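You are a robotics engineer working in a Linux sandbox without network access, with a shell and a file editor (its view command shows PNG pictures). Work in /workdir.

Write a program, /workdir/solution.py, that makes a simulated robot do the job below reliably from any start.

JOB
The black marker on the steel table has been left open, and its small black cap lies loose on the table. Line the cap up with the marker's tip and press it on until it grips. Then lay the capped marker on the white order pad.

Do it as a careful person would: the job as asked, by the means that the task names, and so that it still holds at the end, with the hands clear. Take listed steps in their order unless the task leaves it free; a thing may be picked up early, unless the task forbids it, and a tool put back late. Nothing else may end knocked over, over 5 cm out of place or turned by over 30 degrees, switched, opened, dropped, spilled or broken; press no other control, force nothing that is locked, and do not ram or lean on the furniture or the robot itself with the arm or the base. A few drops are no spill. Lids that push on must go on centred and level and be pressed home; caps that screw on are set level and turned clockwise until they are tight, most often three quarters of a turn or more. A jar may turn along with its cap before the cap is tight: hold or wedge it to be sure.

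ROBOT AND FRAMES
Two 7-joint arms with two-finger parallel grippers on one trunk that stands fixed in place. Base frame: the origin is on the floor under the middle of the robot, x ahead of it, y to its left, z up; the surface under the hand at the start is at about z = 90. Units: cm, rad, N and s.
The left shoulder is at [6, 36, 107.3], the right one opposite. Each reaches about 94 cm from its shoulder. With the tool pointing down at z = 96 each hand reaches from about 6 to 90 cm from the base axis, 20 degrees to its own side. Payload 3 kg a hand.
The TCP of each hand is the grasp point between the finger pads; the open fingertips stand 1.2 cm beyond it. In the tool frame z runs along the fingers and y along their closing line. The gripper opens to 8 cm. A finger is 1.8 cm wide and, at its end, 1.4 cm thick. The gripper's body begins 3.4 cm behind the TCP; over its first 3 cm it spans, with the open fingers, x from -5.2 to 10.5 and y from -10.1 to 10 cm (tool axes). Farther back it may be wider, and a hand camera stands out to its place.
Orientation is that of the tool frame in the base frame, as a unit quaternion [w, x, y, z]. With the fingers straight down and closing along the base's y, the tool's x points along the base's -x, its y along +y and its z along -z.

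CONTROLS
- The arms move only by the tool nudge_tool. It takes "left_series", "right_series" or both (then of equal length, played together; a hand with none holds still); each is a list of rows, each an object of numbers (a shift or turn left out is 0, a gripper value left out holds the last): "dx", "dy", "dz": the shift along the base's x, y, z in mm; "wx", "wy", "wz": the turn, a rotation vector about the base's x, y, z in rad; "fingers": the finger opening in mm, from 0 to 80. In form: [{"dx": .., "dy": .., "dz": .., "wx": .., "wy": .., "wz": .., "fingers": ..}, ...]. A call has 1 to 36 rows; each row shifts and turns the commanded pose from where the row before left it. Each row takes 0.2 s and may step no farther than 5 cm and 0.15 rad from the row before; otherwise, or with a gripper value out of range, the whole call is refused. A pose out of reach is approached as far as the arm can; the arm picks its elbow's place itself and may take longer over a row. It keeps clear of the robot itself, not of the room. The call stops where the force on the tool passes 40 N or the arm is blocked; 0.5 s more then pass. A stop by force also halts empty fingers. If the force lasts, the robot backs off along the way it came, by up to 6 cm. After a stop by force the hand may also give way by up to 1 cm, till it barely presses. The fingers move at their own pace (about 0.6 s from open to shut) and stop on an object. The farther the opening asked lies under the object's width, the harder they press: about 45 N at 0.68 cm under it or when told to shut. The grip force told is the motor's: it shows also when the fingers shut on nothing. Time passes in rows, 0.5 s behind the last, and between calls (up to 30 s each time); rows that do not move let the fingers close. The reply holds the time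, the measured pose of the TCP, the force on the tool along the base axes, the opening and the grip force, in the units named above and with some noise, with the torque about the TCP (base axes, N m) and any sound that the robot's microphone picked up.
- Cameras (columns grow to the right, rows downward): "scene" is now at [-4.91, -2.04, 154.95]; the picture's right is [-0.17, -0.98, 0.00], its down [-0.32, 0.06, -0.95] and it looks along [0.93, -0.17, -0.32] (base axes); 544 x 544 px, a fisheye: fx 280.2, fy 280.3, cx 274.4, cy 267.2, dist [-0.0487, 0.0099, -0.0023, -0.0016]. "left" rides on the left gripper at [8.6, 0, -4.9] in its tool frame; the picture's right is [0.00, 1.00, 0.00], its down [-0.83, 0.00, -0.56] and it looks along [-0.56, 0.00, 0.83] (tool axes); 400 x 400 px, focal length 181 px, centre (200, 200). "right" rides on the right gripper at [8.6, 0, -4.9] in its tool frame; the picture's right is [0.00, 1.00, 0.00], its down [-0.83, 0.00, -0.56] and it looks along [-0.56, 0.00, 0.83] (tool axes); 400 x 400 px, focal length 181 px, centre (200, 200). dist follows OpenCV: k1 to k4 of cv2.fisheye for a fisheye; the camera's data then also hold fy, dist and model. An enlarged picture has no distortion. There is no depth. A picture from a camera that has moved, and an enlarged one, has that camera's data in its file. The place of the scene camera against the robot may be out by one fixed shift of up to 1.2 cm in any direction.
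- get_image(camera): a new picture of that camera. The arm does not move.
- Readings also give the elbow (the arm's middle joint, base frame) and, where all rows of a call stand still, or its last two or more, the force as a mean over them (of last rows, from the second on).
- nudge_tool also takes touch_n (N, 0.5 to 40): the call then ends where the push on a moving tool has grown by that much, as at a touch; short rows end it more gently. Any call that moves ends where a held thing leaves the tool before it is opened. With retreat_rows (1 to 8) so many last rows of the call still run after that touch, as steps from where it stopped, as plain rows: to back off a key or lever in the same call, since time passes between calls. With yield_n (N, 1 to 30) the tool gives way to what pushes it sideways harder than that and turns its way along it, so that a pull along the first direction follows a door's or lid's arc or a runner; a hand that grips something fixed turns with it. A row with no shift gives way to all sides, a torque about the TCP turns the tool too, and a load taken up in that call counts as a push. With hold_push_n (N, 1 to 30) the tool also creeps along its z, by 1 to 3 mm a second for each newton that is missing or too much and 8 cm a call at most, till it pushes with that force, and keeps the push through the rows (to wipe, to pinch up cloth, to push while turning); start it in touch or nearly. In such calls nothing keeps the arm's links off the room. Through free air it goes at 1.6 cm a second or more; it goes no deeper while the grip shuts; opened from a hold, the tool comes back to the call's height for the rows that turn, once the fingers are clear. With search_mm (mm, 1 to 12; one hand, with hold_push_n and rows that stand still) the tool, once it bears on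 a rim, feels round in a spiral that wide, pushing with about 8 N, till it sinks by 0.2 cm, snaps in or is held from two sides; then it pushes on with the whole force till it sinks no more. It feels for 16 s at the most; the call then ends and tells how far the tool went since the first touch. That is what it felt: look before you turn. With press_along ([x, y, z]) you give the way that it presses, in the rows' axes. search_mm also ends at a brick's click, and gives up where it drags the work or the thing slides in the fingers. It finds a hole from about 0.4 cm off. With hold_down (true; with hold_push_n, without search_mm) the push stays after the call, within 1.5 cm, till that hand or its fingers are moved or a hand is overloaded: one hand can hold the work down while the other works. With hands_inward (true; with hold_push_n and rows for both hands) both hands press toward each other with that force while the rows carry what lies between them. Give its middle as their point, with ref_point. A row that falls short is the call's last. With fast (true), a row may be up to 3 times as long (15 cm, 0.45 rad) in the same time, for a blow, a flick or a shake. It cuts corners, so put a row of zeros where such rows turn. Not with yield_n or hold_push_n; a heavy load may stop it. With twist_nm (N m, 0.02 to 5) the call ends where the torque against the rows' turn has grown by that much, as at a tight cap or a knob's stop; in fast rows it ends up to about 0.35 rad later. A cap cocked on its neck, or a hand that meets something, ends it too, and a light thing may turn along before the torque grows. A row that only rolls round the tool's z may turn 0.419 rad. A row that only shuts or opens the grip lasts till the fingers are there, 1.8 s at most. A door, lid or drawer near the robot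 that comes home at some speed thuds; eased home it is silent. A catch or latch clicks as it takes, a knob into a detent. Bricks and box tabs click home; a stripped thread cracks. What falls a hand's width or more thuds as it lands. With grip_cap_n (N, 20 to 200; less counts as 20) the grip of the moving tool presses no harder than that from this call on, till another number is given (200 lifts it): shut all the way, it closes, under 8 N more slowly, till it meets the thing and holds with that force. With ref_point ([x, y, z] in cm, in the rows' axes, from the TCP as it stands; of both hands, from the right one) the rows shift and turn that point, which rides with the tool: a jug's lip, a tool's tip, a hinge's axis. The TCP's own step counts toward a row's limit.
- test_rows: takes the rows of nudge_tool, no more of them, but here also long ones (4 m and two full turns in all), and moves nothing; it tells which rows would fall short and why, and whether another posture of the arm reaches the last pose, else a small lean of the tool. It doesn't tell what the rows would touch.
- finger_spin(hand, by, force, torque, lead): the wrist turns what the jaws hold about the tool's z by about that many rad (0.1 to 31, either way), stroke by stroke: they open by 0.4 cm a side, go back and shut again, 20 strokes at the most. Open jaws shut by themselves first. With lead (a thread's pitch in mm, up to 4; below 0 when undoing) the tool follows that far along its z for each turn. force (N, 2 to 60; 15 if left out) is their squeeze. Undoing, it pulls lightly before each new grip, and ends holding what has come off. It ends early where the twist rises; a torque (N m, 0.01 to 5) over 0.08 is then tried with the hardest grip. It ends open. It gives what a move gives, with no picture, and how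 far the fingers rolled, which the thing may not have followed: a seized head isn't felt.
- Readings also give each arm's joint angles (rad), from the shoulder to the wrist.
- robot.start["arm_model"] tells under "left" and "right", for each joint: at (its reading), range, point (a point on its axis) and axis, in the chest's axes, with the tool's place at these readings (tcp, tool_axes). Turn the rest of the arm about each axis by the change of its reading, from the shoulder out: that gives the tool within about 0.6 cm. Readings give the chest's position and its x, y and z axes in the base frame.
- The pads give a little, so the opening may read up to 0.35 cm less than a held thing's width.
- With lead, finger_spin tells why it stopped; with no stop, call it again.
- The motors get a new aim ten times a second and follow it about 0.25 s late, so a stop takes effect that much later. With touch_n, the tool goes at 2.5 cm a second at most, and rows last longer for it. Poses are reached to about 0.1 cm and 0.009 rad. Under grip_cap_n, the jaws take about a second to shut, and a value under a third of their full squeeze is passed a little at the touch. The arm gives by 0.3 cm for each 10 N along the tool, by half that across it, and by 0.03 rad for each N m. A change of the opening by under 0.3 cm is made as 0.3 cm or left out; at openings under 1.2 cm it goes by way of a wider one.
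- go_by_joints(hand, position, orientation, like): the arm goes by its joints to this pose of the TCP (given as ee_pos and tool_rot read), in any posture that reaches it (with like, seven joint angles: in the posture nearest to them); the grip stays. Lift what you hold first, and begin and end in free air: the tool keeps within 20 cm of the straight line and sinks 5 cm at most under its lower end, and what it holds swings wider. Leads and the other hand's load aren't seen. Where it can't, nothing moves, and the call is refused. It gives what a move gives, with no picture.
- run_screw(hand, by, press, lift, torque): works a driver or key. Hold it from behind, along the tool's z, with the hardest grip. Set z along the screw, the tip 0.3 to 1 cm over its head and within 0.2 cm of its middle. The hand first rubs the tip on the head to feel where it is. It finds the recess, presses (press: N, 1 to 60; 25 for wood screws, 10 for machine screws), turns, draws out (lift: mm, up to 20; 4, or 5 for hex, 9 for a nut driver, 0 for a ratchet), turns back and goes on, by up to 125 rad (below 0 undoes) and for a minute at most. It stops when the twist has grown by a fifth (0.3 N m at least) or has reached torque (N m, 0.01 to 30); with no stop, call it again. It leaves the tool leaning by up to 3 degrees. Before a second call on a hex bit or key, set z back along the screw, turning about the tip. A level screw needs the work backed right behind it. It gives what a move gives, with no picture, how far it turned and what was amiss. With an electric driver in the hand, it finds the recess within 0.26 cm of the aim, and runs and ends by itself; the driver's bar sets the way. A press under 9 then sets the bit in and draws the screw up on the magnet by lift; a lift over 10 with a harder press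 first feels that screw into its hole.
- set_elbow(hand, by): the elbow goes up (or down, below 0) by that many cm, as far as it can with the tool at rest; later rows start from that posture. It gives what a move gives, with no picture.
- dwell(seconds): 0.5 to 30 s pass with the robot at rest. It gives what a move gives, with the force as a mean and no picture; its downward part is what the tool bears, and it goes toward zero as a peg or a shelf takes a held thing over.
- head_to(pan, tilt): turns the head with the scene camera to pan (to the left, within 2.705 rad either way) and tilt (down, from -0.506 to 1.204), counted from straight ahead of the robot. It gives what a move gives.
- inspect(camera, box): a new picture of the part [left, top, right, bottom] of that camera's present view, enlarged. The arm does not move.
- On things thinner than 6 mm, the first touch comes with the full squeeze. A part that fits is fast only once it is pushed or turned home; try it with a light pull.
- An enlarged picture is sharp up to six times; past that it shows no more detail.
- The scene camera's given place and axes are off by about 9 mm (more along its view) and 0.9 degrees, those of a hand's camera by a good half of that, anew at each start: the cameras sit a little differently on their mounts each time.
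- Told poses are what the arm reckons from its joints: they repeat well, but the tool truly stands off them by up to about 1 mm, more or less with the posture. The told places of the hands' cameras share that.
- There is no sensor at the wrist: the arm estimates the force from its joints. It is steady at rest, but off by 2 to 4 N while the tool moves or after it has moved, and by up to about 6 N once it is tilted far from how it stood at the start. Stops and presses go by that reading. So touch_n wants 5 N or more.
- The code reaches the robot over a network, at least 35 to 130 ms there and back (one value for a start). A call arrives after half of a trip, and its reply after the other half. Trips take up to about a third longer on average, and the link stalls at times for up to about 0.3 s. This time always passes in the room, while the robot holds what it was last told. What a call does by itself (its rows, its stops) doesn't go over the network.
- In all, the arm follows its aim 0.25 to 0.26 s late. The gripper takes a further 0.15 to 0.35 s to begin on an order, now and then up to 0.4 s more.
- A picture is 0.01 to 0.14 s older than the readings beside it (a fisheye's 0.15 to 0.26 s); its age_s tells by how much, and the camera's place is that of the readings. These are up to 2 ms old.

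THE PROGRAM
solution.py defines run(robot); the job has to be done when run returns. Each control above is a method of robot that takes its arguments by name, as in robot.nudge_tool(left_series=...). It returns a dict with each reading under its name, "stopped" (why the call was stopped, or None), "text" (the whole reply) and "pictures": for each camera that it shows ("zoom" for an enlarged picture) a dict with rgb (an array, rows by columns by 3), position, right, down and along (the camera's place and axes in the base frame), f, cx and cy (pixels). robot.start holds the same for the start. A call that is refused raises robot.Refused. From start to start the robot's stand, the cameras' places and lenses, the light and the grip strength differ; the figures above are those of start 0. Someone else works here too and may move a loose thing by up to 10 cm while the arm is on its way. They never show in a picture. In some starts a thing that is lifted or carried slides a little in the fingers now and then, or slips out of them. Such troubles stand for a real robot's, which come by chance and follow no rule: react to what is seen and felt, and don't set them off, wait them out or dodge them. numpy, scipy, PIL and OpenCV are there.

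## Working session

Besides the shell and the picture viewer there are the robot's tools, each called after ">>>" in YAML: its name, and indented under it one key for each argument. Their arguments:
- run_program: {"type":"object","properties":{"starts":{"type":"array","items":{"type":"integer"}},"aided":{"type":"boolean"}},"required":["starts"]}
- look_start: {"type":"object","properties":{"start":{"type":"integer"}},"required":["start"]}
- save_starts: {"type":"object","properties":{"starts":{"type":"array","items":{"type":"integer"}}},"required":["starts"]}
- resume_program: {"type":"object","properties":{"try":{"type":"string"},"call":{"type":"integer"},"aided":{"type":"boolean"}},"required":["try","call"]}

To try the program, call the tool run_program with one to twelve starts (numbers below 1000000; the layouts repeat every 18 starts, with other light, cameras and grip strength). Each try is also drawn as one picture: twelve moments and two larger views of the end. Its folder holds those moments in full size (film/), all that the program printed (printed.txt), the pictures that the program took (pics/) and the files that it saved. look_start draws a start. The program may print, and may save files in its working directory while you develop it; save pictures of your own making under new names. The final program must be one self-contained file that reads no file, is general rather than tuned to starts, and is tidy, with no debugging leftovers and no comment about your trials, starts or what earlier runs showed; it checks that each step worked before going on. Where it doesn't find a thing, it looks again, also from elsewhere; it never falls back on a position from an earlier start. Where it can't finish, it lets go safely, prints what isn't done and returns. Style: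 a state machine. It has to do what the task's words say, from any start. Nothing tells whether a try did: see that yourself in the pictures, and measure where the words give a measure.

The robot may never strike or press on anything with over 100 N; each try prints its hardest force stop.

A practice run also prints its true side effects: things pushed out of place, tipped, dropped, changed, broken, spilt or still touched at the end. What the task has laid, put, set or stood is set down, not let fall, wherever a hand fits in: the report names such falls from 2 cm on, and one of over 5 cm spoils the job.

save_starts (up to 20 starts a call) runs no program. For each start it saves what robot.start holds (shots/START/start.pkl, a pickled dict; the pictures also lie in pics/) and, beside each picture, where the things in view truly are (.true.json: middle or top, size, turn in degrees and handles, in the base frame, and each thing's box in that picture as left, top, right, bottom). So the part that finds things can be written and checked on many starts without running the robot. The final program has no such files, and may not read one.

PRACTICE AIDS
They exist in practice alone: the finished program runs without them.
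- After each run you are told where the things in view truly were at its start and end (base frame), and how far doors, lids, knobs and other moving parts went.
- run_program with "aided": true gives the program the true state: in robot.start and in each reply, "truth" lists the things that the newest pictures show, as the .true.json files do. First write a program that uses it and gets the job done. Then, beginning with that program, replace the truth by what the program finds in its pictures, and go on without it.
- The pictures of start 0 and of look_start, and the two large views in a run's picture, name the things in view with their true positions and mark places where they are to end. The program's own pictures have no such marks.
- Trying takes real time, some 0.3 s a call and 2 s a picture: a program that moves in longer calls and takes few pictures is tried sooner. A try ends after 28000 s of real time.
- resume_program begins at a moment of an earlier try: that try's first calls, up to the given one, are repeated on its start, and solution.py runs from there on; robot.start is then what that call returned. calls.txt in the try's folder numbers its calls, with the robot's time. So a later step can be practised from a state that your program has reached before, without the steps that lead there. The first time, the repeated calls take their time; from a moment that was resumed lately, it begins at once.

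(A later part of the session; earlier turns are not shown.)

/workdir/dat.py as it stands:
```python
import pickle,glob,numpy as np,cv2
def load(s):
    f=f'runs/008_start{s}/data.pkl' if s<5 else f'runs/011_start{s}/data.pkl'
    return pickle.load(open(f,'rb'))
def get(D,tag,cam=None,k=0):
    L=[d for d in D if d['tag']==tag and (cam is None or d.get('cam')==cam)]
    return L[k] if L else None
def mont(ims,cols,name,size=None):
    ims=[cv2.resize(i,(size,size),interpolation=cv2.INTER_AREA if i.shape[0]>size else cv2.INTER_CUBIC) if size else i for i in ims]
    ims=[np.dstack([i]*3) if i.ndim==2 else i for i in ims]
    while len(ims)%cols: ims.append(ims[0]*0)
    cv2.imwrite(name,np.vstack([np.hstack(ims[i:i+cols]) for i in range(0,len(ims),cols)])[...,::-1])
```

```bash
cd /workdir && cat src/e_poses.py src/f_arms.py src/g_skills.py
```

```text
# ---------------------------------------------------------------------------------------------
# The hand, and the poses in which it takes, joins and puts down the parts
# ---------------------------------------------------------------------------------------------
PALM = [[(-2.1, 2.1), (-10.1, 10.1), (-10.4, -3.6)], [(-5.2, -2), (-1.75, 1.75), (-7.7, -4)]]
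CAMERA = [[(7, 10.6), (-2, 2), (-7.6, -4.2)], [(2, 7), (-0.7, 0.7), (-10, -6)]]
WRIST = [[(-4.5, 4.5), (-2.6, 2.6), (-24, -10)], [(-2.6, 2.6), (-4.5, 4.5), (-24, -10)],
         [(-7, -2), (-7.5, -2), (-14.5, -10.5)]]
MOST_HEADING = 2.1


def fingers(opening):
    def both(x, y, z):
        return [[x, sorted(side * (opening / 2 + np.array(y))), z] for side in (1, -1)]
    return both((-0.9, 0.9), (0, 1.4), (-1, 1.1)) + both((-1.05, 1.05), (0.6, 2.7), (-3.4, -0.7))


def whole_hand(opening):
    return Boxes(fingers(opening) + PALM + CAMERA + WRIST)


@lru_cache(maxsize=None)
def hand_surface(opening):
    return whole_hand(opening).surface(1.3)


def facing(heading, position=(0, 0, 0), lean=0.0):
    """The tool pointing down, its camera looking toward the heading; a lean raises the camera's side."""
    return aimed(position, -Z, -level(heading)) @ turn(lean * Y)


def above(tool):
    """The pose from which the hand comes down to this one."""
    return pose(5.5 * Z + 2.5 * unit(tool[:3, 0] * [1, 1, 0])) @ tool


def between(start, end, step):
    """Poses from start to end, at most step apart. Turns count from pointing down, so no wrist winds up."""
    first, last = (np.concatenate([tool[:3, 3], turn_between(facing(0), tool)]) for tool in (start, end))
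    length = max(np.linalg.norm((last - first)[:3]), 25 * np.linalg.norm((last - first)[3:]), 0.1 * step)
    return [motion(first + t * (last - first)) @ facing(0) for t in span(0, 1, step / length)]


Way = namedtuple('Way', 'flip along lean')
Way.__doc__ = """How a lying part is taken: the hand's heading against the part's, where on its axis, and the lean."""
BEST_WAY = {MARKER: Way(0, -4.5, 0), CAP: Way(np.pi, -2.4, 0.75), CAPPED: Way(0, CAPPED.middle, 0)}
Grasp = namedtuple('Grasp', 'cost tool opening usable')


def lying_grasp(placed, way, room):
    point = moved(placed, way.along * Z)
    ground = max(room.ground(point), point[2] - 1.4)
    height = ground + 0.2 + 1.2 * np.cos(way.lean) + 0.9 * abs(np.sin(way.lean))
    return facing(heading_of(placed[:3, 2]) + way.flip, (*point[:2], height), way.lean)


def wrist_turn(tool):
    return abs(heading_of(-tool[:3, 0]))


def grasps(part, room):
    """The ways to take a resting part. One that is not usable only serves to shift the part."""
    shape, placed, _ = part
    if stands(placed):
        point = moved(placed, -3.3 * Z)
        point[2] = max(room.ground(point) + 3.3, point[2] - 0.6)
        return [Grasp(abs(heading) + 4 - opening, facing(heading, point), opening, True)
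                for heading, opening in grid(span(-1.6, 1.6, 0.4), [4, 2.8])]
    best, options = BEST_WAY[shape], []
    places = [z for z in best.along + 0.8 * np.arange(-9, 9) if shape.z[0] + 0.7 < z < shape.z[-1] - 0.7]
    for flip, along, lean, opening in grid([0, np.pi], places, [-0.42, -0.3, -0.17, 0, 0.3, 0.6, 0.75], [4, 2.8]):
        tool = lying_grasp(placed, Way(flip, along, lean), room)
        behind, askew = best.along - along, abs(best.lean - lean)
        usable = shape is CAPPED or (flip == best.flip and -0.1 < behind < 1.7 and askew < 0.2)
        if wrist_turn(tool) < MOST_HEADING and not (shape is MARKER and along > -0.7):
            cost = 0.8 * abs(behind) + 5 * (askew if usable else abs(lean)) + 0.5 * (4 - opening) + wrist_turn(tool)
            options.append(Grasp(cost + (0 if usable else 10), tool, opening, usable))
    return options


def grip_on(part, tool):
    """How a part sits in the hand once the fingers have centred it; its x axis is their closing line."""
    middle = moved(inverse(tool), middle_of(part))
    axis = part.placed[:3, 2] @ tool[:3, :3]
    return aimed(middle * [1, 0, 1], axis * [1, 0, 1], Y) @ pose(-part.shape.middle * Z)


def putting(hold, heading, point):
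    """The pose of the tool at which the held part rests with its middle over this point of the ground."""
    x, _, z = hold.grip[:3, 2]
    upright = hold.shape is CAP and stands(hold.grip)
    tool = facing(heading, lean=np.arctan(-x / z if upright else z / x))
    height = hold.shape.length / 2 if upright else hold.shape.radius.max()
    return pose(point + height * Z - moved(tool @ hold.grip, hold.shape.middle * Z)) @ tool


def presented(shoulder, heading):
    """The pose of the marker for capping: its tip points across the table and a little upward."""
    return aimed(shoulder, level(heading) + np.tan(0.44) * Z, level(heading + np.pi / 2))


def opposite(marker, gap, offset=(0, 0)):
    """The pose of the cap in line with the marker, its mouth this far from the seat."""
    return marker @ aimed((*offset, gap), -Z, -Y)


# ---------------------------------------------------------------------------------------------
# The robot
# ---------------------------------------------------------------------------------------------
LEFT, RIGHT = HANDS = 'left', 'right'
OTHER = {LEFT: RIGHT, RIGHT: LEFT}
SIDE = {LEFT: 1, RIGHT: -1}
MOST_ROWS = 36


class Trouble(Exception):
    """A step did not work out."""


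def camera_of(picture):
    return pose(picture['position'], np.column_stack([picture['right'], picture['down'], picture['along']]))


def rows_through(poses):
    """The rows that lead through these poses; what one row loses by rounding, the next makes up."""
    aim, rows = poses[0], []
    for target in poses[1:]:
        shift, spin = np.round(10 * (target - aim)[:3, 3], 1), np.round(turn_between(aim, target), 3)
        aim = pose(aim[:3, 3] + shift / 10, (turn(spin) @ aim)[:3, :3])
        rows.append(dict(zip(('dx', 'dy', 'dz', 'wx', 'wy', 'wz'), map(float, [*shift, *spin]))))
    return rows


class Arms:
    """The two hands, what they hold, and the cameras."""

    def __init__(self, robot):
        self.robot = robot
        self.reading = robot.start
        self.lenses = dict(robot.start['pictures'])
        self.mounts = {hand: inverse(self.tool(hand)) @ camera_of(self.lenses[hand]) for hand in HANDS}
        self.holds = {}
        self.heard = ''

    def call(self, control, **arguments):
        try:
            reply = getattr(self.robot, control)(**arguments)
        except self.robot.Refused as refusal:
            raise Trouble(f'{control} was refused: {refusal}') from refusal
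        if 'left_ee_pos' in reply:
            self.reading = reply
        self.heard += f" {reply.get('heard', '')}"
        return reply

    def tool(self, hand):
        w, x, y, z = self.reading[f'{hand}_tool_rot']
        return pose(self.reading[f'{hand}_ee_pos'], Rotation.from_quat([x, y, z, w]).as_matrix())

    def gap(self, hand):
        return self.reading[f'{hand}_finger_gap']

    def force(self, hand):
        return np.array(self.reading.get(f'{hand}_mean force', self.reading[f'{hand}_contact_force']))

    def held_pose(self, hand):
        return self.tool(hand) @ self.holds[hand].grip

    def grips_something(self, hand):
        return 1.0 < self.gap(hand) < 2.2

    def reaches(self, hand, poses):
        poses = [poses[round(k)] for k in np.linspace(0, len(poses) - 1, min(len(poses), MOST_ROWS))]
        return 'every row is in reach' in self.call('test_rows', **{f'{hand}_series': rows_through(poses)})['text']

    def move(self, goals, step=3.0, still=1, **options):
        """Moves the hands together, each straight toward its goal, and then keeps still for some rows."""
        series = {hand: rows_through(between(self.tool(hand), goal, step)) for hand, goal in goals.items()}
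        count = max(map(len, series.values())) + still
        for first in range(0, count, MOST_ROWS):
            rows = {f'{hand}_series': (rows + [{}] * count)[first:min(first + MOST_ROWS, count)]
                    for hand, rows in series.items()}
            if self.call('nudge_tool', **rows, **options)['stopped']:
                break
        for hand in self.holds:
            if not self.grips_something(hand):
                raise Trouble(f'the part has slipped out of the {hand} hand')

    def go(self, goals, **options):
        """A move that has to arrive."""
        self.move(goals, **options)
        for hand, goal in goals.items():
            if not near(self.tool(hand), goal, 0.6, 0.05):
                raise Trouble(f"the {hand} hand did not get there ({self.reading['stopped']})")

    def set_fingers(self, hand, opening):
        if abs(self.gap(hand) - opening) > 0.2:
            self.call('nudge_tool', **{f'{hand}_series': [{'fingers': float(10 * opening)}, {}, {}]})

    def enlarged(self, camera, centre, half):
        size = self.lenses[camera]['rgb'].shape[0]
        half = int(np.clip(half, size / 12, size / 2))
        column, row = map(int, np.clip(centre, half, size - half))
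        box = [column - half, row - half, column + half, row + half]
        return self.call('inspect', camera=camera, box=box)['pictures']['zoom']

    def view(self, hand, centre, half):
        picture = self.enlarged(hand, centre, half)
        return View(picture, self.tool(hand) @ self.mounts[hand])

    def look(self, hand, point, radius):
        """The view from this hand of what lies within radius of the point."""
        lens = self.lenses[hand]
        x, y, depth = moved(inverse(self.tool(hand) @ self.mounts[hand]), point)
        scale = lens['f'] / max(depth, 1.0)
        return self.view(hand, (lens['cx'] + scale * x, lens['cy'] + scale * y), scale * radius)

    def look_from_head(self, point):
        """The closest view of the point that the scene camera gives."""
        lens = self.lenses['scene']
        sight = unit(moved(inverse(camera_of(lens)), point))
        centre = (lens['cx'], lens['cy']) + lens['f'] * np.arccos(sight[2]) * unit(sight[:2])
        picture = self.enlarged('scene', centre, 0)
        return View(picture, camera_of(picture))

    def lower_head(self):
        self.call('head_to', pan=0.0, tilt=0.7)
        self.lenses['scene'] = self.call('get_image', camera='scene')['pictures']['scene']

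    def calibrate(self, hand):
        """Learns how the camera really sits on the hand from its view of the open fingers."""
        views = [self.view(hand, (column, 300), 70) for column in (90, 310)]
        share, error = camera_error(views, [8, 8], self.tool(hand))
        if share < 0.5:
            raise Trouble(f'the {hand} camera does not show the fingers clearly')
        self.mounts[hand] = inverse(error @ self.tool(hand)) @ views[0].camera

    def blockers(self):
        """The parts of the hands that can hide something from a camera."""
        return [(Boxes(fingers(self.gap(hand) + 0.1) + PALM), self.tool(hand)) for hand in HANDS]


# ---------------------------------------------------------------------------------------------
# Skills: choosing poses, getting there, finding and handling the parts
# ---------------------------------------------------------------------------------------------
Stance = namedtuple('Stance', 'hand tool opening hold')
Option = namedtuple('Option', 'cost stances result')
LIKELY, CERTAIN, PAD_SEEN = 0.66, 0.8, 0.86
LOOKOUTS = [((-4, 0), 14), ((-10, -8), 22), ((2, 8), 30)]


class Skills:
    """What the states of the job are made of. The cap belongs to the left hand, the marker to the right."""

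    def __init__(self, robot):
        self.arms = Arms(robot)
        self.holds = self.arms.holds
        self.room = None
        self.shapes = {LEFT: [CAP], RIGHT: [MARKER]}
        self.resting = {}

    def other_part(self, hand):
        """The other hand's part, if it is known where it is, as a list of shape and pose."""
        other = OTHER[hand]
        if other in self.holds:
            return [(self.holds[other].shape, self.arms.held_pose(other))]
        return [self.resting[other][:2]] if other in self.resting and self.resting[other].share else []

    def stance(self, hand, tool):
        return Stance(hand, tool, round(self.arms.gap(hand), 1), self.holds.get(hand))

    def clearance(self, stance, obstacles):
        """The least room round a hand and its load. Fingers and load may come five times as near the ground."""
        points, radii = hand_surface(stance.opening), np.zeros(len(hand_surface(stance.opening)))
        if stance.hold:
            axis = moved(stance.hold.grip, stance.hold.shape.axis())
            points, radii = np.vstack([points, axis]), np.append(radii, np.full(len(axis), 0.5))
        world = moved(stance.tool, points)
        gaps = [self.room.distance(world) - radii,
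                np.where((points[:, 2] > -1) | (radii > 0), 5, 1) * (world[:, 2] - self.room.ground(world))]
        gaps += [shape.distance(moved(inverse(placed), world)) - radii for shape, placed in obstacles]
        return np.min(gaps)

    def obstacles(self, hand):
        other = OTHER[hand]
        return [(whole_hand(self.arms.gap(other)), self.arms.tool(other))] + self.other_part(hand)

    def choose(self, options, margin, obstacles, reachable, what):
        """The result of the cheapest option in reach; each cm that it lacks of the margin costs 10."""
        best, limit = None, 45.0
        for option in sorted(options, key=lambda option: option.cost):
            cost = option.cost
            for stance in option.stances:
                if cost < limit:
                    cost = max(cost, option.cost + 10 * (margin - self.clearance(stance, obstacles)))
            if cost < limit and reachable(option):
                best, limit = option, cost
        if best is None:
            raise Trouble(f'there is no room to {what}')
        return best.result

    def in_reach(self, option):
        return all(self.arms.reaches(hand, between(self.arms.tool(hand), tool, 8))
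                   for hand, tool, _, _ in option.stances[::2])

    def travel(self, hand, goal):
        """Takes the hand to the goal, straight or by the lowest way over what stands between."""
        def way(corners):
            return [tool for start, end in zip(corners, corners[1:]) for tool in between(start, end, 2.5)]

        start, obstacles = self.arms.tool(hand), self.obstacles(hand)
        top = max(start[2, 3], goal[2, 3])
        routes = [[start, goal]] + [[start, *(pose((top + rise - end[2, 3]) * Z) @ end for end in (start, goal)), goal]
                                    for rise in (0, 3, 6, 10, 15, 21, 28)]
        margin = min(2.2, *(self.clearance(self.stance(hand, end), obstacles) for end in (start, goal))) - 0.2
        options = [Option(cost, [self.stance(hand, tool) for tool in way(route)], route)
                   for cost, route in enumerate(routes)]
        route = self.choose(options, margin, obstacles, lambda option: self.arms.reaches(hand, way(option.result)),
                            f'move the {hand} hand')
        for corner in route[1:]:
            if not near(self.arms.tool(hand), corner, 0.05, 0.005):
                self.arms.go({hand: corner})

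    def travel_to_any(self, hand, goals, what):
        """Takes the hand to the cheapest of these goals, given as cost and pose, that has room."""
        options = [Option(cost, [self.stance(hand, tool)], tool) for cost, tool in goals]
        self.travel(hand, self.choose(options, 2.5, self.obstacles(hand), self.in_reach, what))

    def park(self, hand):
        self.travel(hand, facing(0, (46, 33 * SIDE[hand], TABLE + 30)))

    def make_way(self, hand, point):
        """Takes this hand aside, so that the other one can work at the point."""
        if SIDE[hand] * (self.arms.tool(hand)[1, 3] - point[1]) > 23:
            return
        if hand not in self.holds:
            return self.park(hand)
        places = grid([5, 8, 11], [25, 28], [8, 10, 13, 16, 20, 25, 31])
        self.travel_to_any(hand, [(0.2 * (abs(inward - 8) + aside - 25) + 0.5 * height,
                                   facing(0, (self.room.front + inward, point[1] + SIDE[hand] * aside, TABLE + height)))
                                  for inward, aside, height in places], 'wait')

    def lookouts(self, hand, point):
        """Takes the hand to one place after another from which to see the point; gives a radius to search."""
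        for offset, radius in LOOKOUTS:
            place = point[:2] + offset
            self.make_way(OTHER[hand], place)
            goals = [(0.3 * (height - 10 - radius) ** 2 / 10 + back, facing(0, (place[0] - back, place[1], TABLE + height)))
                     for height, back in grid([24, 29, 35, 40], [0, 6, 12])]
            self.travel_to_any(hand, goals, 'look from above')
            yield radius

    def search(self, hand, shapes, point, radius, blockers):
        """Looks over the table round the point, and then closely at each likely place."""
        point = np.array([*point[:2], TABLE])
        blockers = self.arms.blockers() + blockers
        overview = self.arms.look(hand, point, radius + 3)
        size, results = 0.6 * shapes[0].length + 3.5, []
        for guess in find_parts(overview, Plan(point, radius + 8, 0.3), shapes, blockers)[:4]:
            view = self.arms.look(hand, middle_of(guess), size)
            results += find_parts(view, Plan(middle_of(guess), size + 2, 0.25), shapes, blockers)
            if surest(results).share > CERTAIN:
                break
        return surest(results)

    def locate(self, hand):
        """Finds this hand's part anew, beginning where it was last known to be."""
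        self.resting[hand] = self.resting[hand]._replace(share=0.0)
        point = middle_of(self.resting[hand])
        for radius in self.lookouts(hand, point):
            found = self.search(hand, self.shapes[hand], point, radius, self.other_part(hand))
            if found.share > LIKELY:
                self.resting[hand] = found
                return found
        raise Trouble(f'the part for the {hand} hand is not to be seen')

    def look_closely(self, hand):
        """Fits the resting part again, at or near the place where it is thought to be."""
        shape, placed, _ = part = self.resting[hand]
        view = self.arms.look(hand, middle_of(part), 0.5 * shape.length + 3)
        flips = [] if stands(placed) else [placed @ aimed(2 * shape.middle * Z, -Z, X)]
        return surest([find_near(view, shape, [start], 1.5, self.arms.blockers() + self.other_part(hand))
                       for start in [placed] + flips])

    def locate_pad(self, hand):
        point = self.room.pad[:3, 3]
        for radius in self.lookouts(hand, point):
            pad = find_pad(self.arms.look(hand, point, radius + 8), Plan(point, radius + 12, 0.4), self.arms.blockers())
            if pad.share > PAD_SEEN:
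                self.room.pad = pad.placed
                return
        raise Trouble('the order pad is not to be seen')

    def hover(self, hand):
        """Chooses how to take the resting part, and brings the opened hand above that grasp."""
        part = self.resting[hand]
        self.make_way(OTHER[hand], middle_of(part))
        options = [Option(grasp.cost, [Stance(hand, tool, grasp.opening, None) for tool in (grasp.tool, above(grasp.tool))],
                          grasp) for grasp in grasps(part, self.room)]
        grasp = self.choose(options, 1.2, self.obstacles(hand), self.in_reach, f'take the part with the {hand} hand')
        self.arms.set_fingers(hand, grasp.opening)
        self.travel(hand, above(grasp.tool))
        return grasp

    def approach(self, hand):
        """Brings the open fingers round the part, following it if it is not where it was; returns the grasp."""
        if not self.resting[hand].share:
            self.locate(hand)
        grasp = self.hover(hand)
        for _ in range(6):
            expected, seen = self.resting[hand], self.look_closely(hand)
            self.resting[hand] = seen if seen.share > LIKELY else self.locate(hand)
            grasp = self.hover(hand)
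            if seen.share > LIKELY and lies_alike(seen, expected, 0.35):
                self.arms.go({hand: grasp.tool}, step=1.0, touch_n=8)
                return grasp
        raise Trouble(f'the part for the {hand} hand does not stay in place')

    def pick_up(self, hand):
        """Takes and lifts the part; tells whether the grip is one to work with."""
        grasp = self.approach(hand)
        part = self.resting[hand]
        if grasp.usable and part.shape is not CAPPED and not lies_alike(self.look_closely(hand), part, 0.6):
            raise Trouble(f'the part is not between the fingers of the {hand} hand')
        self.arms.set_fingers(hand, 0)
        if not self.arms.grips_something(hand):
            raise Trouble(f'the {hand} hand has missed its part')
        self.holds[hand] = Hold(part.shape, grip_on(self.resting.pop(hand), self.arms.tool(hand)))
        self.arms.go({hand: pose(4 * Z) @ self.arms.tool(hand)}, step=1.0)
        return grasp.usable

    def put_stances(self, hand, tool):
        return [Stance(hand, pose(rise * Z) @ tool, 2.8, self.holds[hand]) for rise in (0.3, 4)]

    def put_down(self, hand, tool):
        """Lowers the held part to this pose until it is borne, lets go and draws the hand away."""
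        self.travel(hand, pose(4 * Z) @ tool)
        self.arms.move({hand: pose(0.6 * Z) @ tool}, step=0.5, touch_n=8)
        self.arms.move({hand: pose(-0.5 * Z) @ tool}, step=0.25, touch_n=8)
        if self.arms.tool(hand)[2, 3] > tool[2, 3] + 1.0:
            raise Trouble('something is in the way where the part is to lie')
        self.let_go(hand)

    def let_go(self, hand):
        self.resting[hand] = Found(self.holds[hand].shape, self.arms.held_pose(hand), 1.0)
        del self.holds[hand]
        self.arms.set_fingers(hand, 2.8)
        self.arms.go({hand: pose(5.5 * Z) @ self.arms.tool(hand)}, step=1.0)

    def set_aside(self, hand):
        """Puts the held part on a free spot of the table where it can be taken in the best way."""
        hold, now, options = self.holds[hand], self.arms.tool(hand), []
        for inward, y, heading in grid(span(6, 20, 2), span(-24, 21, 3), span(-2, 2, 0.34)):
            tool = putting(hold, heading, np.array([self.room.front + inward, y, TABLE]))
            placed = tool @ hold.grip
            axis = moved(placed, hold.shape.axis())
            again = tool if stands(placed) else lying_grasp(placed, BEST_WAY[hold.shape], self.room)
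            if (axis[:, 0].min() > self.room.front + 3 and self.room.within_pad(axis).max() < -1.5
                    and wrist_turn(again) < MOST_HEADING - 0.3):
                cost = 0.15 * np.linalg.norm((tool - now)[:3, 3]) + np.linalg.norm(turn_between(now, tool)) + wrist_turn(again)
                stances = [Stance(hand, pose(0.3 * Z) @ again, 4.0, None), Stance(hand, above(again), 4.0, None)]
                options.append(Option(cost, self.put_stances(hand, tool) + stances, tool))
        self.put_down(hand, self.choose(options, 2.4, self.obstacles(hand), self.in_reach, 'put the part down'))
```

```bash
cd /workdir && cat src/h_job.py; cat devlog.py; cat dev.py; cat sc_neg.py
```

```text
# ---------------------------------------------------------------------------------------------
# The job
# ---------------------------------------------------------------------------------------------
class State(Enum):
    PREPARE = auto()
    SURVEY = auto()
    TAKE_CAP = auto()
    TAKE_MARKER = auto()
    LINE_UP = auto()
    PRESS = auto()
    RELEASE = auto()
    LAY_DOWN = auto()
    CHECK = auto()
    RECOVER = auto()
    START_OVER = auto()
    GIVE_UP = auto()
    END = auto()


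SURVEY_STANDS = [(63, -1), (55, -10), (69, 8)]
MOST_VISITS = 12
POKES = [(radius * np.cos(angle), radius * np.sin(angle)) for radius, count in ((0, 1), (0.08, 6), (0.16, 10))
         for angle in np.arange(count) * 2 * np.pi / count]


class Job(Skills):
    """The state machine. Each state has a method of its name, which returns the next state."""

    def __init__(self, robot):
        super().__init__(robot)
        self.visits, self.setbacks = Counter(), Counter()
        self.calibrated = set()
        self.sighted = {}
        self.joining = None

    def run(self):
        state = State.PREPARE
        while state is not State.END:
            self.visits[state] += 1
            if self.visits[state] > MOST_VISITS:
                state = State.GIVE_UP
            try:
                state = getattr(self, state.name.lower())()
            except Trouble as trouble:
                print(f'{state.name}: {trouble}')
                self.setbacks[state] += 1
                state = State.RECOVER if self.setbacks[state] % 3 else State.START_OVER

    def is_capped(self):
        marker = self.holds.get(RIGHT) or self.resting.get(RIGHT)
        return marker is not None and marker.shape is CAPPED

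    def next_step(self):
        if self.room is None:
            return State.PREPARE
        if not self.is_capped() and LEFT not in self.holds:
            return State.TAKE_CAP
        if RIGHT not in self.holds:
            return State.TAKE_MARKER
        return State.LAY_DOWN if self.is_capped() else State.LINE_UP

    def prepare(self):
        """Raises the open hands over the table, at another place each time, and calibrates their cameras."""
        x, y = SURVEY_STANDS[(self.visits[State.PREPARE] - 1) % len(SURVEY_STANDS)]
        height = TABLE + 35
        self.arms.go({hand: pose((height - self.arms.tool(hand)[2, 3]) * Z) @ self.arms.tool(hand) for hand in HANDS})
        self.arms.go({hand: facing(0, (x, y + 15 * SIDE[hand], height)) for hand in HANDS}, still=2)
        self.arms.lower_head()
        for hand in HANDS:
            self.arms.set_fingers(hand, 8)
            if hand not in self.calibrated:
                self.arms.calibrate(hand)
                self.calibrated.add(hand)
        return State.SURVEY

    def survey(self):
        """Finds the marker, the cap and the pad, and maps what stands round them."""
        def first_seen(find, enough, what):
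            for hand in (RIGHT, LEFT):
                found = find(hand, self.arms.tool(hand)[:3, 3] * [1, 1, 0] + [8, 0, TABLE])
                if found.share > enough:
                    return found
            raise Trouble(f'the {what} is not to be seen')

        pad = first_seen(lambda hand, point: find_pad(self.arms.look(hand, point, 45), Plan(point, 40, 0.4),
                                                      self.arms.blockers()), PAD_SEEN, 'order pad')
        marker = first_seen(lambda hand, point: self.search(hand, self.shapes[RIGHT], point, 24, []), LIKELY, 'marker')
        parts = {RIGHT: marker}
        if marker.shape is MARKER:
            parts[LEFT] = first_seen(lambda hand, point: self.search(hand, [CAP], point, 24, [marker[:2]]), LIKELY, 'cap')
        self.resting.update(parts)

        stands_at, views = {hand: self.arms.tool(hand) for hand in HANDS}, {hand: [] for hand in HANDS}
        for shift in (0 * X, 4 * X, -4 * X, 4 * Y, -4 * Y):
            self.arms.go({hand: pose(shift) @ stands_at[hand] for hand in HANDS}, still=2)
            for hand in HANDS:
                views[hand].append(self.arms.view(hand, (200, 160), 150))
        self.room = Room(np.vstack([stereo_points(views[hand]) for hand in HANDS]), pad.placed, parts.values())
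        return self.next_step()

    def take(self, hand):
        if not self.pick_up(hand):
            self.set_aside(hand)
        return self.next_step()

    def take_cap(self):
        return self.take(LEFT)

    def take_marker(self):
        return self.take(RIGHT)

    def tool_for(self, hand, placed):
        return placed @ inverse(self.sighted[hand])

    def sighted_pose(self, hand):
        return self.arms.tool(hand) @ self.sighted[hand]

    def measure(self, play):
        """Measures the cap and the marker, as they face each other, with all three cameras."""
        marker = self.sighted_pose(RIGHT)
        views = [self.arms.look(LEFT, moved(marker, 2.8 * Z), 4.7), self.arms.look(RIGHT, moved(marker, 2.3 * Z), 3.5),
                 self.arms.look_from_head(moved(marker, 1.3 * Z))]
        shares, holds, places = measure_holds(views, [self.arms.tool(hand) for hand in HANDS],
                                              [self.holds[hand] for hand in HANDS], self.arms.blockers(), play)
        if shares.mean(0).min() < 0.4:
            raise Trouble('the parts do not show clearly in the hands')
        for hand, hold, placed in zip(HANDS, holds, places):
            self.holds[hand], self.sighted[hand] = hold, inverse(self.arms.tool(hand)) @ placed

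    def steer_cap(self, gap, offset=(0, 0)):
        """Brings the cap exactly in line with the marker, its mouth this far from the seat."""
        for _ in range(4):
            wanted = opposite(self.sighted_pose(RIGHT), gap, offset)
            if near(self.sighted_pose(LEFT), wanted, 0.02, 0.006):
                return
            self.arms.go({LEFT: self.tool_for(LEFT, wanted)}, step=0.4, still=3)

    def push_cap(self, distance):
        """Moves the cap toward the seat; returns the force along the marker that the right hand then feels."""
        self.arms.move({LEFT: pose(-distance * self.joining) @ self.arms.tool(LEFT)}, step=0.3, still=3)
        return -self.arms.force(RIGHT) @ self.joining

    def line_up(self):
        """Holds the two parts facing each other low over the table and corrects for how they sit in the hands."""
        self.sighted = {hand: self.holds[hand].grip for hand in HANDS}
        options = []
        for inward, y, height, heading in grid([5, 6.5, 8, 10], span(-21.5, -3.5, 3), [9, 11, 13, 16, 20, 25], [1.4, 1.57]):
            site = presented((self.room.front + inward, y, TABLE + height), heading)
            places = [(LEFT, opposite(site, 0)), (LEFT, opposite(site, 9)), (RIGHT, site)]
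            cost = 0.5 * height + 0.3 * abs(inward - 8) + 0.15 * abs(y + 12.5) + 5 * (1.57 - heading)
            options.append(Option(cost, [self.stance(hand, self.tool_for(hand, placed)) for hand, placed in places], site))
        site = self.choose(options, 2.0, [], self.site_in_reach, 'join the parts')
        self.make_way(LEFT, moved(site, -6 * Z))
        self.travel(RIGHT, self.tool_for(RIGHT, site))
        self.travel(LEFT, self.tool_for(LEFT, opposite(site, 9)))
        self.joining = site[:3, 2]
        wanted = {LEFT: opposite(site, 4.5), RIGHT: site}
        self.arms.go({LEFT: self.tool_for(LEFT, wanted[LEFT])}, step=1.0, still=2)
        for _ in range(4):
            self.measure(1.5)
            was_close = all(near(self.sighted_pose(hand), wanted[hand], 0.6, 0.07) for hand in HANDS)
            self.arms.go({hand: self.tool_for(hand, wanted[hand]) for hand in HANDS}, step=0.5, still=2)
            if was_close:
                return State.PRESS
        raise Trouble('the parts do not stay in line')

    def site_in_reach(self, option):
        cap, marker = option.stances[1:]
        return self.in_reach(Option(0, [marker], None)) and self.in_reach(Option(0, [cap], None))

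    def press(self):
        """Slides the cap over the tip, feeling for the neck, and presses until it snaps home."""
        self.steer_cap(4.2)
        self.steer_cap(NECK_LENGTH + 0.35)
        self.measure(0.4)
        for offset in POKES:
            self.steer_cap(NECK_LENGTH + 0.3, offset)
            unloaded = self.push_cap(0)
            if self.push_cap(0.85) - unloaded < 2.5:
                break
            self.push_cap(-0.85)
        else:
            raise Trouble('the cap does not go over the neck')

        self.shapes[RIGHT] = [CAPPED, MARKER]
        self.arms.heard = ''
        for distance in (2.4, 0.4, 0.4, 0.4, 0.4):
            push = self.push_cap(distance) - unloaded
            if push > (15 if 'snap' in self.arms.heard else 26):
                break
        if 'snap' not in self.arms.heard:
            raise Trouble('the cap did not snap on')
        for _ in range(4):
            if push > 3:
                push = self.push_cap(-(push - 1.5) / 15) - unloaded
        return State.RELEASE

    def release(self):
        """Leaves the cap on the marker and draws the left hand off it."""
        self.resting[LEFT] = Found(CAP, self.arms.held_pose(LEFT), 0.0)
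        del self.holds[LEFT]
        self.holds[RIGHT] = self.holds[RIGHT]._replace(shape=CAPPED)
        self.arms.set_fingers(LEFT, 4.5)
        self.part_hands()
        if 'pop' in self.arms.heard:
            self.holds[RIGHT] = self.holds[RIGHT]._replace(shape=MARKER)
            raise Trouble('the cap has come off again')
        return State.LAY_DOWN

    def part_hands(self):
        if self.joining is not None:
            away, self.joining = 7 * self.joining, None
            self.arms.move({LEFT: pose(away) @ self.arms.tool(LEFT)}, step=1.0)

    def lay_down(self):
        """Sees where the pad lies now, and lays the capped marker well inside it."""
        self.locate_pad(LEFT)
        self.park(LEFT)
        pad, hold, options = self.room.pad, self.holds[RIGHT], []
        lengthwise = np.arctan(np.tan(heading_of(pad[:3, 0])))
        for along, across, heading in grid(span(-2, 1, 0.5), span(-3, 3, 1), span(-2, 2, 0.125)):
            point = pad[:3, 3] + along * level(lengthwise) + across * level(lengthwise + np.pi / 2)
            tool = putting(hold, heading, np.array([*point[:2], TABLE + PAD_HEIGHT]))
            margin = self.room.within_pad(moved(tool @ hold.grip, CAPPED.axis())).min()
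            if margin > 1.0:
                cost = abs(along + 0.8) + 0.7 * abs(across) + 2 * abs(heading) + 3 * max(0, 2 - margin)
                options.append(Option(cost, self.put_stances(RIGHT, tool), tool))
        self.put_down(RIGHT, self.choose(options, 2.0, self.obstacles(RIGHT), self.in_reach, 'lay the marker on the pad'))
        return State.CHECK

    def check(self):
        """Makes sure from above that the marker lies on the pad with its cap on, and takes the hands away."""
        self.arms.set_fingers(RIGHT, 8)
        marker = self.locate(RIGHT)
        if marker.shape is not CAPPED:
            raise Trouble('the marker has no cap on')
        self.locate_pad(RIGHT)
        if self.room.within_pad(moved(marker.placed, CAPPED.axis())).min() < 0.3:
            raise Trouble('the marker does not lie wholly on the pad')
        self.park(RIGHT)
        print('The capped marker lies on the order pad.')
        return State.END

    def free_hands(self):
        """Notes what has been lost, parts the hands and lifts them off the table."""
        for hand in HANDS:
            if hand in self.holds and not self.arms.grips_something(hand):
                self.resting[hand] = Found(self.holds[hand].shape, self.arms.held_pose(hand), 0.0)
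                del self.holds[hand]
        self.part_hands()
        for hand in HANDS:
            if hand not in self.holds and self.arms.gap(hand) < 2.5:
                self.arms.set_fingers(hand, 2.8)
            if self.arms.tool(hand)[2, 3] < TABLE + 5:
                self.arms.move({hand: pose(5.5 * Z) @ self.arms.tool(hand)}, step=1.0)

    def recover(self):
        self.free_hands()
        return self.next_step()

    def clear_away(self):
        """Puts down whatever is held and parks both hands."""
        self.free_hands()
        if self.room is not None:
            for hand in sorted(HANDS, key=lambda hand: hand in self.holds):
                if hand in self.holds:
                    self.make_way(OTHER[hand], self.arms.tool(hand)[:3, 3])
                    self.set_aside(hand)
                self.park(hand)

    def start_over(self):
        self.clear_away()
        self.room = None
        return State.PREPARE

    def give_up(self):
        try:
            self.clear_away()
        except Trouble:
            for hand in list(self.holds):
                with suppress(Trouble):
                    self.arms.move({hand: pose(-35 * Z) @ self.arms.tool(hand)}, step=0.5, touch_n=8)
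                with suppress(Trouble):
                    self.let_go(hand)
        print('Not done:', 'laying the marker on the order pad.' if self.is_capped()
              else 'putting the cap on the marker and laying it on the order pad.')
        return State.END


def run(robot):
    Job(robot).run()


# ===== development only =====
import pickle as _pk, time as _time, traceback as _tb
np.set_printoptions(precision=2, suppress=True, linewidth=220)
_LOG = []
def _fmt(f):
    if f.placed is None: return 'none'
    if f.shape is None: return f'pad {f.placed[:3,3]} {np.degrees(heading_of(f.placed[:3,0])):.0f} sh {f.share:.2f}'
    n = {MARKER: 'MARKER', CAP: 'CAP', CAPPED: 'CAPPED'}[f.shape]
    return f'{n} {middle_of(f)} {"stand" if stands(f.placed) else round(np.degrees(heading_of(f.placed[:3,2])))} sh {f.share:.2f}'
def _pf(t): return f'{t[:3,3]} r{np.degrees(turn_between(facing(0), t)).round()}'
def _wrap(owner, name, show):
    g = globals()
    old = g[name] if owner is None else getattr(owner, name)
    def new(*a, **k):
        t0 = _time.process_time(); r = old(*a, **k)
        s = show(r, *a, **k)
        if s is not None: print(f'  [{_JOB[0].arms.reading["t"]:.0f} #{_N[0]}] {name} {s} ({_time.process_time()-t0:.1f}s)')
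        return r
    if owner is None: g[name] = new
    else: setattr(owner, name, new)
_JOB, _N = [None], [0]
def _truth(r):
    t = r.get('truth')
    if not t: return ''
    if isinstance(t, dict): t = t['things']
    return ' TRUE ' + ' '.join(f"{x['name'][-3:]}{x['centre']}{x['yaw']}/{x['tilt']}" for x in t if x['name'] in ('marker', 'marker cap'))
def _call(r, self, control, **k):
    _N[0] += 1
    if control in ('inspect', 'get_image'):
        h = k['camera']
        _LOG.append(dict(n=_N[0], cam=h, pic=list(r['pictures'].values())[0], truth=r.get('truth'), mount=self.mounts.get(h),
                         tools=[self.tool(x) for x in HANDS], gaps=[self.gap(x) for x in HANDS]))
    if control == 'test_rows': return None if 'every row' in r['text'] else 'REACH ' + list(k)[0] + r['text'][:150]
    if r.get('stopped') or r.get('heard'): return f"{list(k)[:1]} stopped={r.get('stopped')} heard={r.get('heard')}"
_wrap(Arms, 'call', _call)
_wrap(None, 'camera_error', lambda r, *a: f'{r[0]:.2f}')
_wrap(None, 'find_pad', lambda r, *a: _fmt(r))
_wrap(None, 'find_parts', lambda r, *a: ' | '.join(_fmt(f) for f in r[:3]))
_wrap(Skills, 'look_closely', lambda r, s, h: _fmt(r) + _truth(s.arms.reading))
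_wrap(Skills, 'hover', lambda r, s, h: f'{h} cost {r.cost:.1f} {_pf(r.tool)} open {r.opening} usable {r.usable} clear {s.clearance(Stance(h, r.tool, r.opening, None), s.obstacles(h)):.1f}')
_wrap(Skills, 'travel', lambda r, s, h, g: f'{h} {_pf(g)}')
_wrap(Skills, 'pick_up', lambda r, s, h: f'{h} gap {s.arms.gap(h)} F {s.arms.reading[h+"_grip_force"]} grip {s.holds[h].grip[:3,3]} {s.holds[h].grip[:3,2]}')
_wrap(Skills, 'let_go', lambda r, s, h: f'{h} {_fmt(s.resting[h])}')
def _mh(r, views, tools, holds, blockers, play):
    C, K = r[2]; rel = inverse(K) @ C
    _LOG.append(dict(n=_N[0], measure=[h.grip for h in holds], play=play, out=[h.grip for h in r[1]], places=r[2]))
    return f'sh {r[0].ravel()} mouth {rel[:3,3]} ang {np.degrees(rel[:2,2]).round(1)} cap {r[1][0].grip[:3,3]} {r[1][0].grip[:3,2]} mk {r[1][1].grip[:3,3]} {r[1][1].grip[:3,2]}'
_wrap(None, 'measure_holds', _mh)
_wrap(Job, 'push_cap', lambda r, s, d: f'{d:.2f} F {r:.1f} rel {(inverse(s.sighted_pose(RIGHT)) @ s.sighted_pose(LEFT))[:3,3]}')
_oldroom = Room.__init__
def _room(self, points, pad, parts):
    _oldroom(self, points, pad, parts); print('  room front', round(self.front, 1), len(points))
    _LOG.append(dict(room=points.astype('float32'), pad=pad, parts=[p.placed for p in parts]))
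Room.__init__ = _room
for _s in State:
    if _s is not State.END: _wrap(Job, _s.name.lower(), lambda r, s: f'==> {r.name}')
def run(robot):
    job = _JOB[0] = Job(robot)
    try:
        if 'scenario' in globals(): scenario(job)
        else: job.run()
    except Exception: print('EXC', _tb.format_exc()[-1200:])
    _pk.dump(_LOG, open('data.pkl', 'wb'))
    print('\n' * 2500)
from dat import *
import glob
np.set_printoptions(precision=2,suppress=True,linewidth=200)
for f in sorted(glob.glob('/workdir/src/[a-h]_*.py')): exec(compile(open(f).read(),f,'exec'))
def tool(r,h):
    q=r[h+'_tool_rot'];return pose(r[h+'_ee_pos'],Rotation.from_quat([*q[1:],q[0]]).as_matrix())
def told(p): return pose(p['position'],np.column_stack([p['right'],p['down'],p['along']]))
def draw(sightings,blockers=(),gamma=0.7,k=2):
    ims={}
    for s,o in zip(sightings,outlines_of(sightings,blockers)):
        im=ims.setdefault(id(s.view),cv2.resize((255*(s.view.rgb/255.)**gamma).astype('uint8'),None,fx=k,fy=k,interpolation=cv2.INTER_CUBIC))
        if len(o.points):
            for u,dk in zip(s.view.trace(o,s.placed)[0],o.darker): cv2.circle(im,tuple(np.round((u+.5)*k-.5).astype(int)),1,(0,255,0) if dk else (255,255,0),-1)
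    return list(ims.values())

def rl(run): return pickle.load(open(glob.glob(f'/workdir/runs/{run}/data.pkl')[0],'rb'))
def pic(L,n): return [d for d in L if d.get('n')==n and 'pic' in d][0]
def vw(d):
    if d['cam']=='scene': return View(d['pic'],told(d['pic']))
    return View(d['pic'],d['tools'][HANDS.index(d['cam'])]@d['mount'])
def blk(d): return [(Boxes(fingers(g+.1)+PALM),t) for g,t in zip(d['gaps'],d['tools'])]
def tru(d,name):
    t=d['truth'] or []
    if isinstance(t,dict): t=t['things']
    return next((x for x in t if x['name']==name),None)


def scenario(job):
    """Dev: hard negatives, then topple the cap and photograph it."""
    arms = job.arms
    job.prepare()
    def true(name):
        t = arms.reading['truth']; t = t['things'] if isinstance(t, dict) else t
        return next((x for x in t if x['name'] == name), None)
    for hand in HANDS:
        point = arms.tool(hand)[:3, 3] * [1, 1, 0] + [8, 0, TABLE]
        wide = arms.look(hand, point, 27)
        if hand == RIGHT: cap = np.array(true('marker cap')['centre'])
        for shape, count in ((MARKER, 3), (CAP, 6)):
            for guess in find_parts(wide, Plan(point, 32, 0.3), [shape], arms.blockers())[:count]:
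                arms.look(hand, middle_of(guess), 0.6 * shape.length + 3.5)
    arms.go({RIGHT: facing(0, (46, -33, 120))})
    arms.set_fingers(LEFT, 0)
    rng = np.random.default_rng(int(abs(arms.robot.start['left_ee_pos'][0]) * 100))
    d = level(rng.uniform(0.2, 1.5))
    arms.go({LEFT: facing(0, cap - 3.2 * d + 8 * Z)})
    arms.go({LEFT: facing(0, (cap - 3.2 * d) * [1, 1, 0] + 94.6 * Z)})
    arms.move({LEFT: facing(0, (cap + 0.8 * d) * [1, 1, 0] + 94.6 * Z)}, step=1.0)
    arms.go({LEFT: facing(0, cap + 8 * Z)})
    arms.set_fingers(LEFT, 4)
    arms.go({LEFT: facing(0, cap + [-6, 0, 22])})
    arms.look(LEFT, cap, 17); t = true('marker cap'); print(t); cap = np.array(t['centre'])
    arms.look(LEFT, cap, 6.1)
    for off in ([-10, -8, 29], [0, 12, 33], [-2.5, 0, 6.5]):
        arms.go({LEFT: facing(0, cap + off + [0, 0, 0])}, still=2)
        arms.look(LEFT, cap, 6.1)
```

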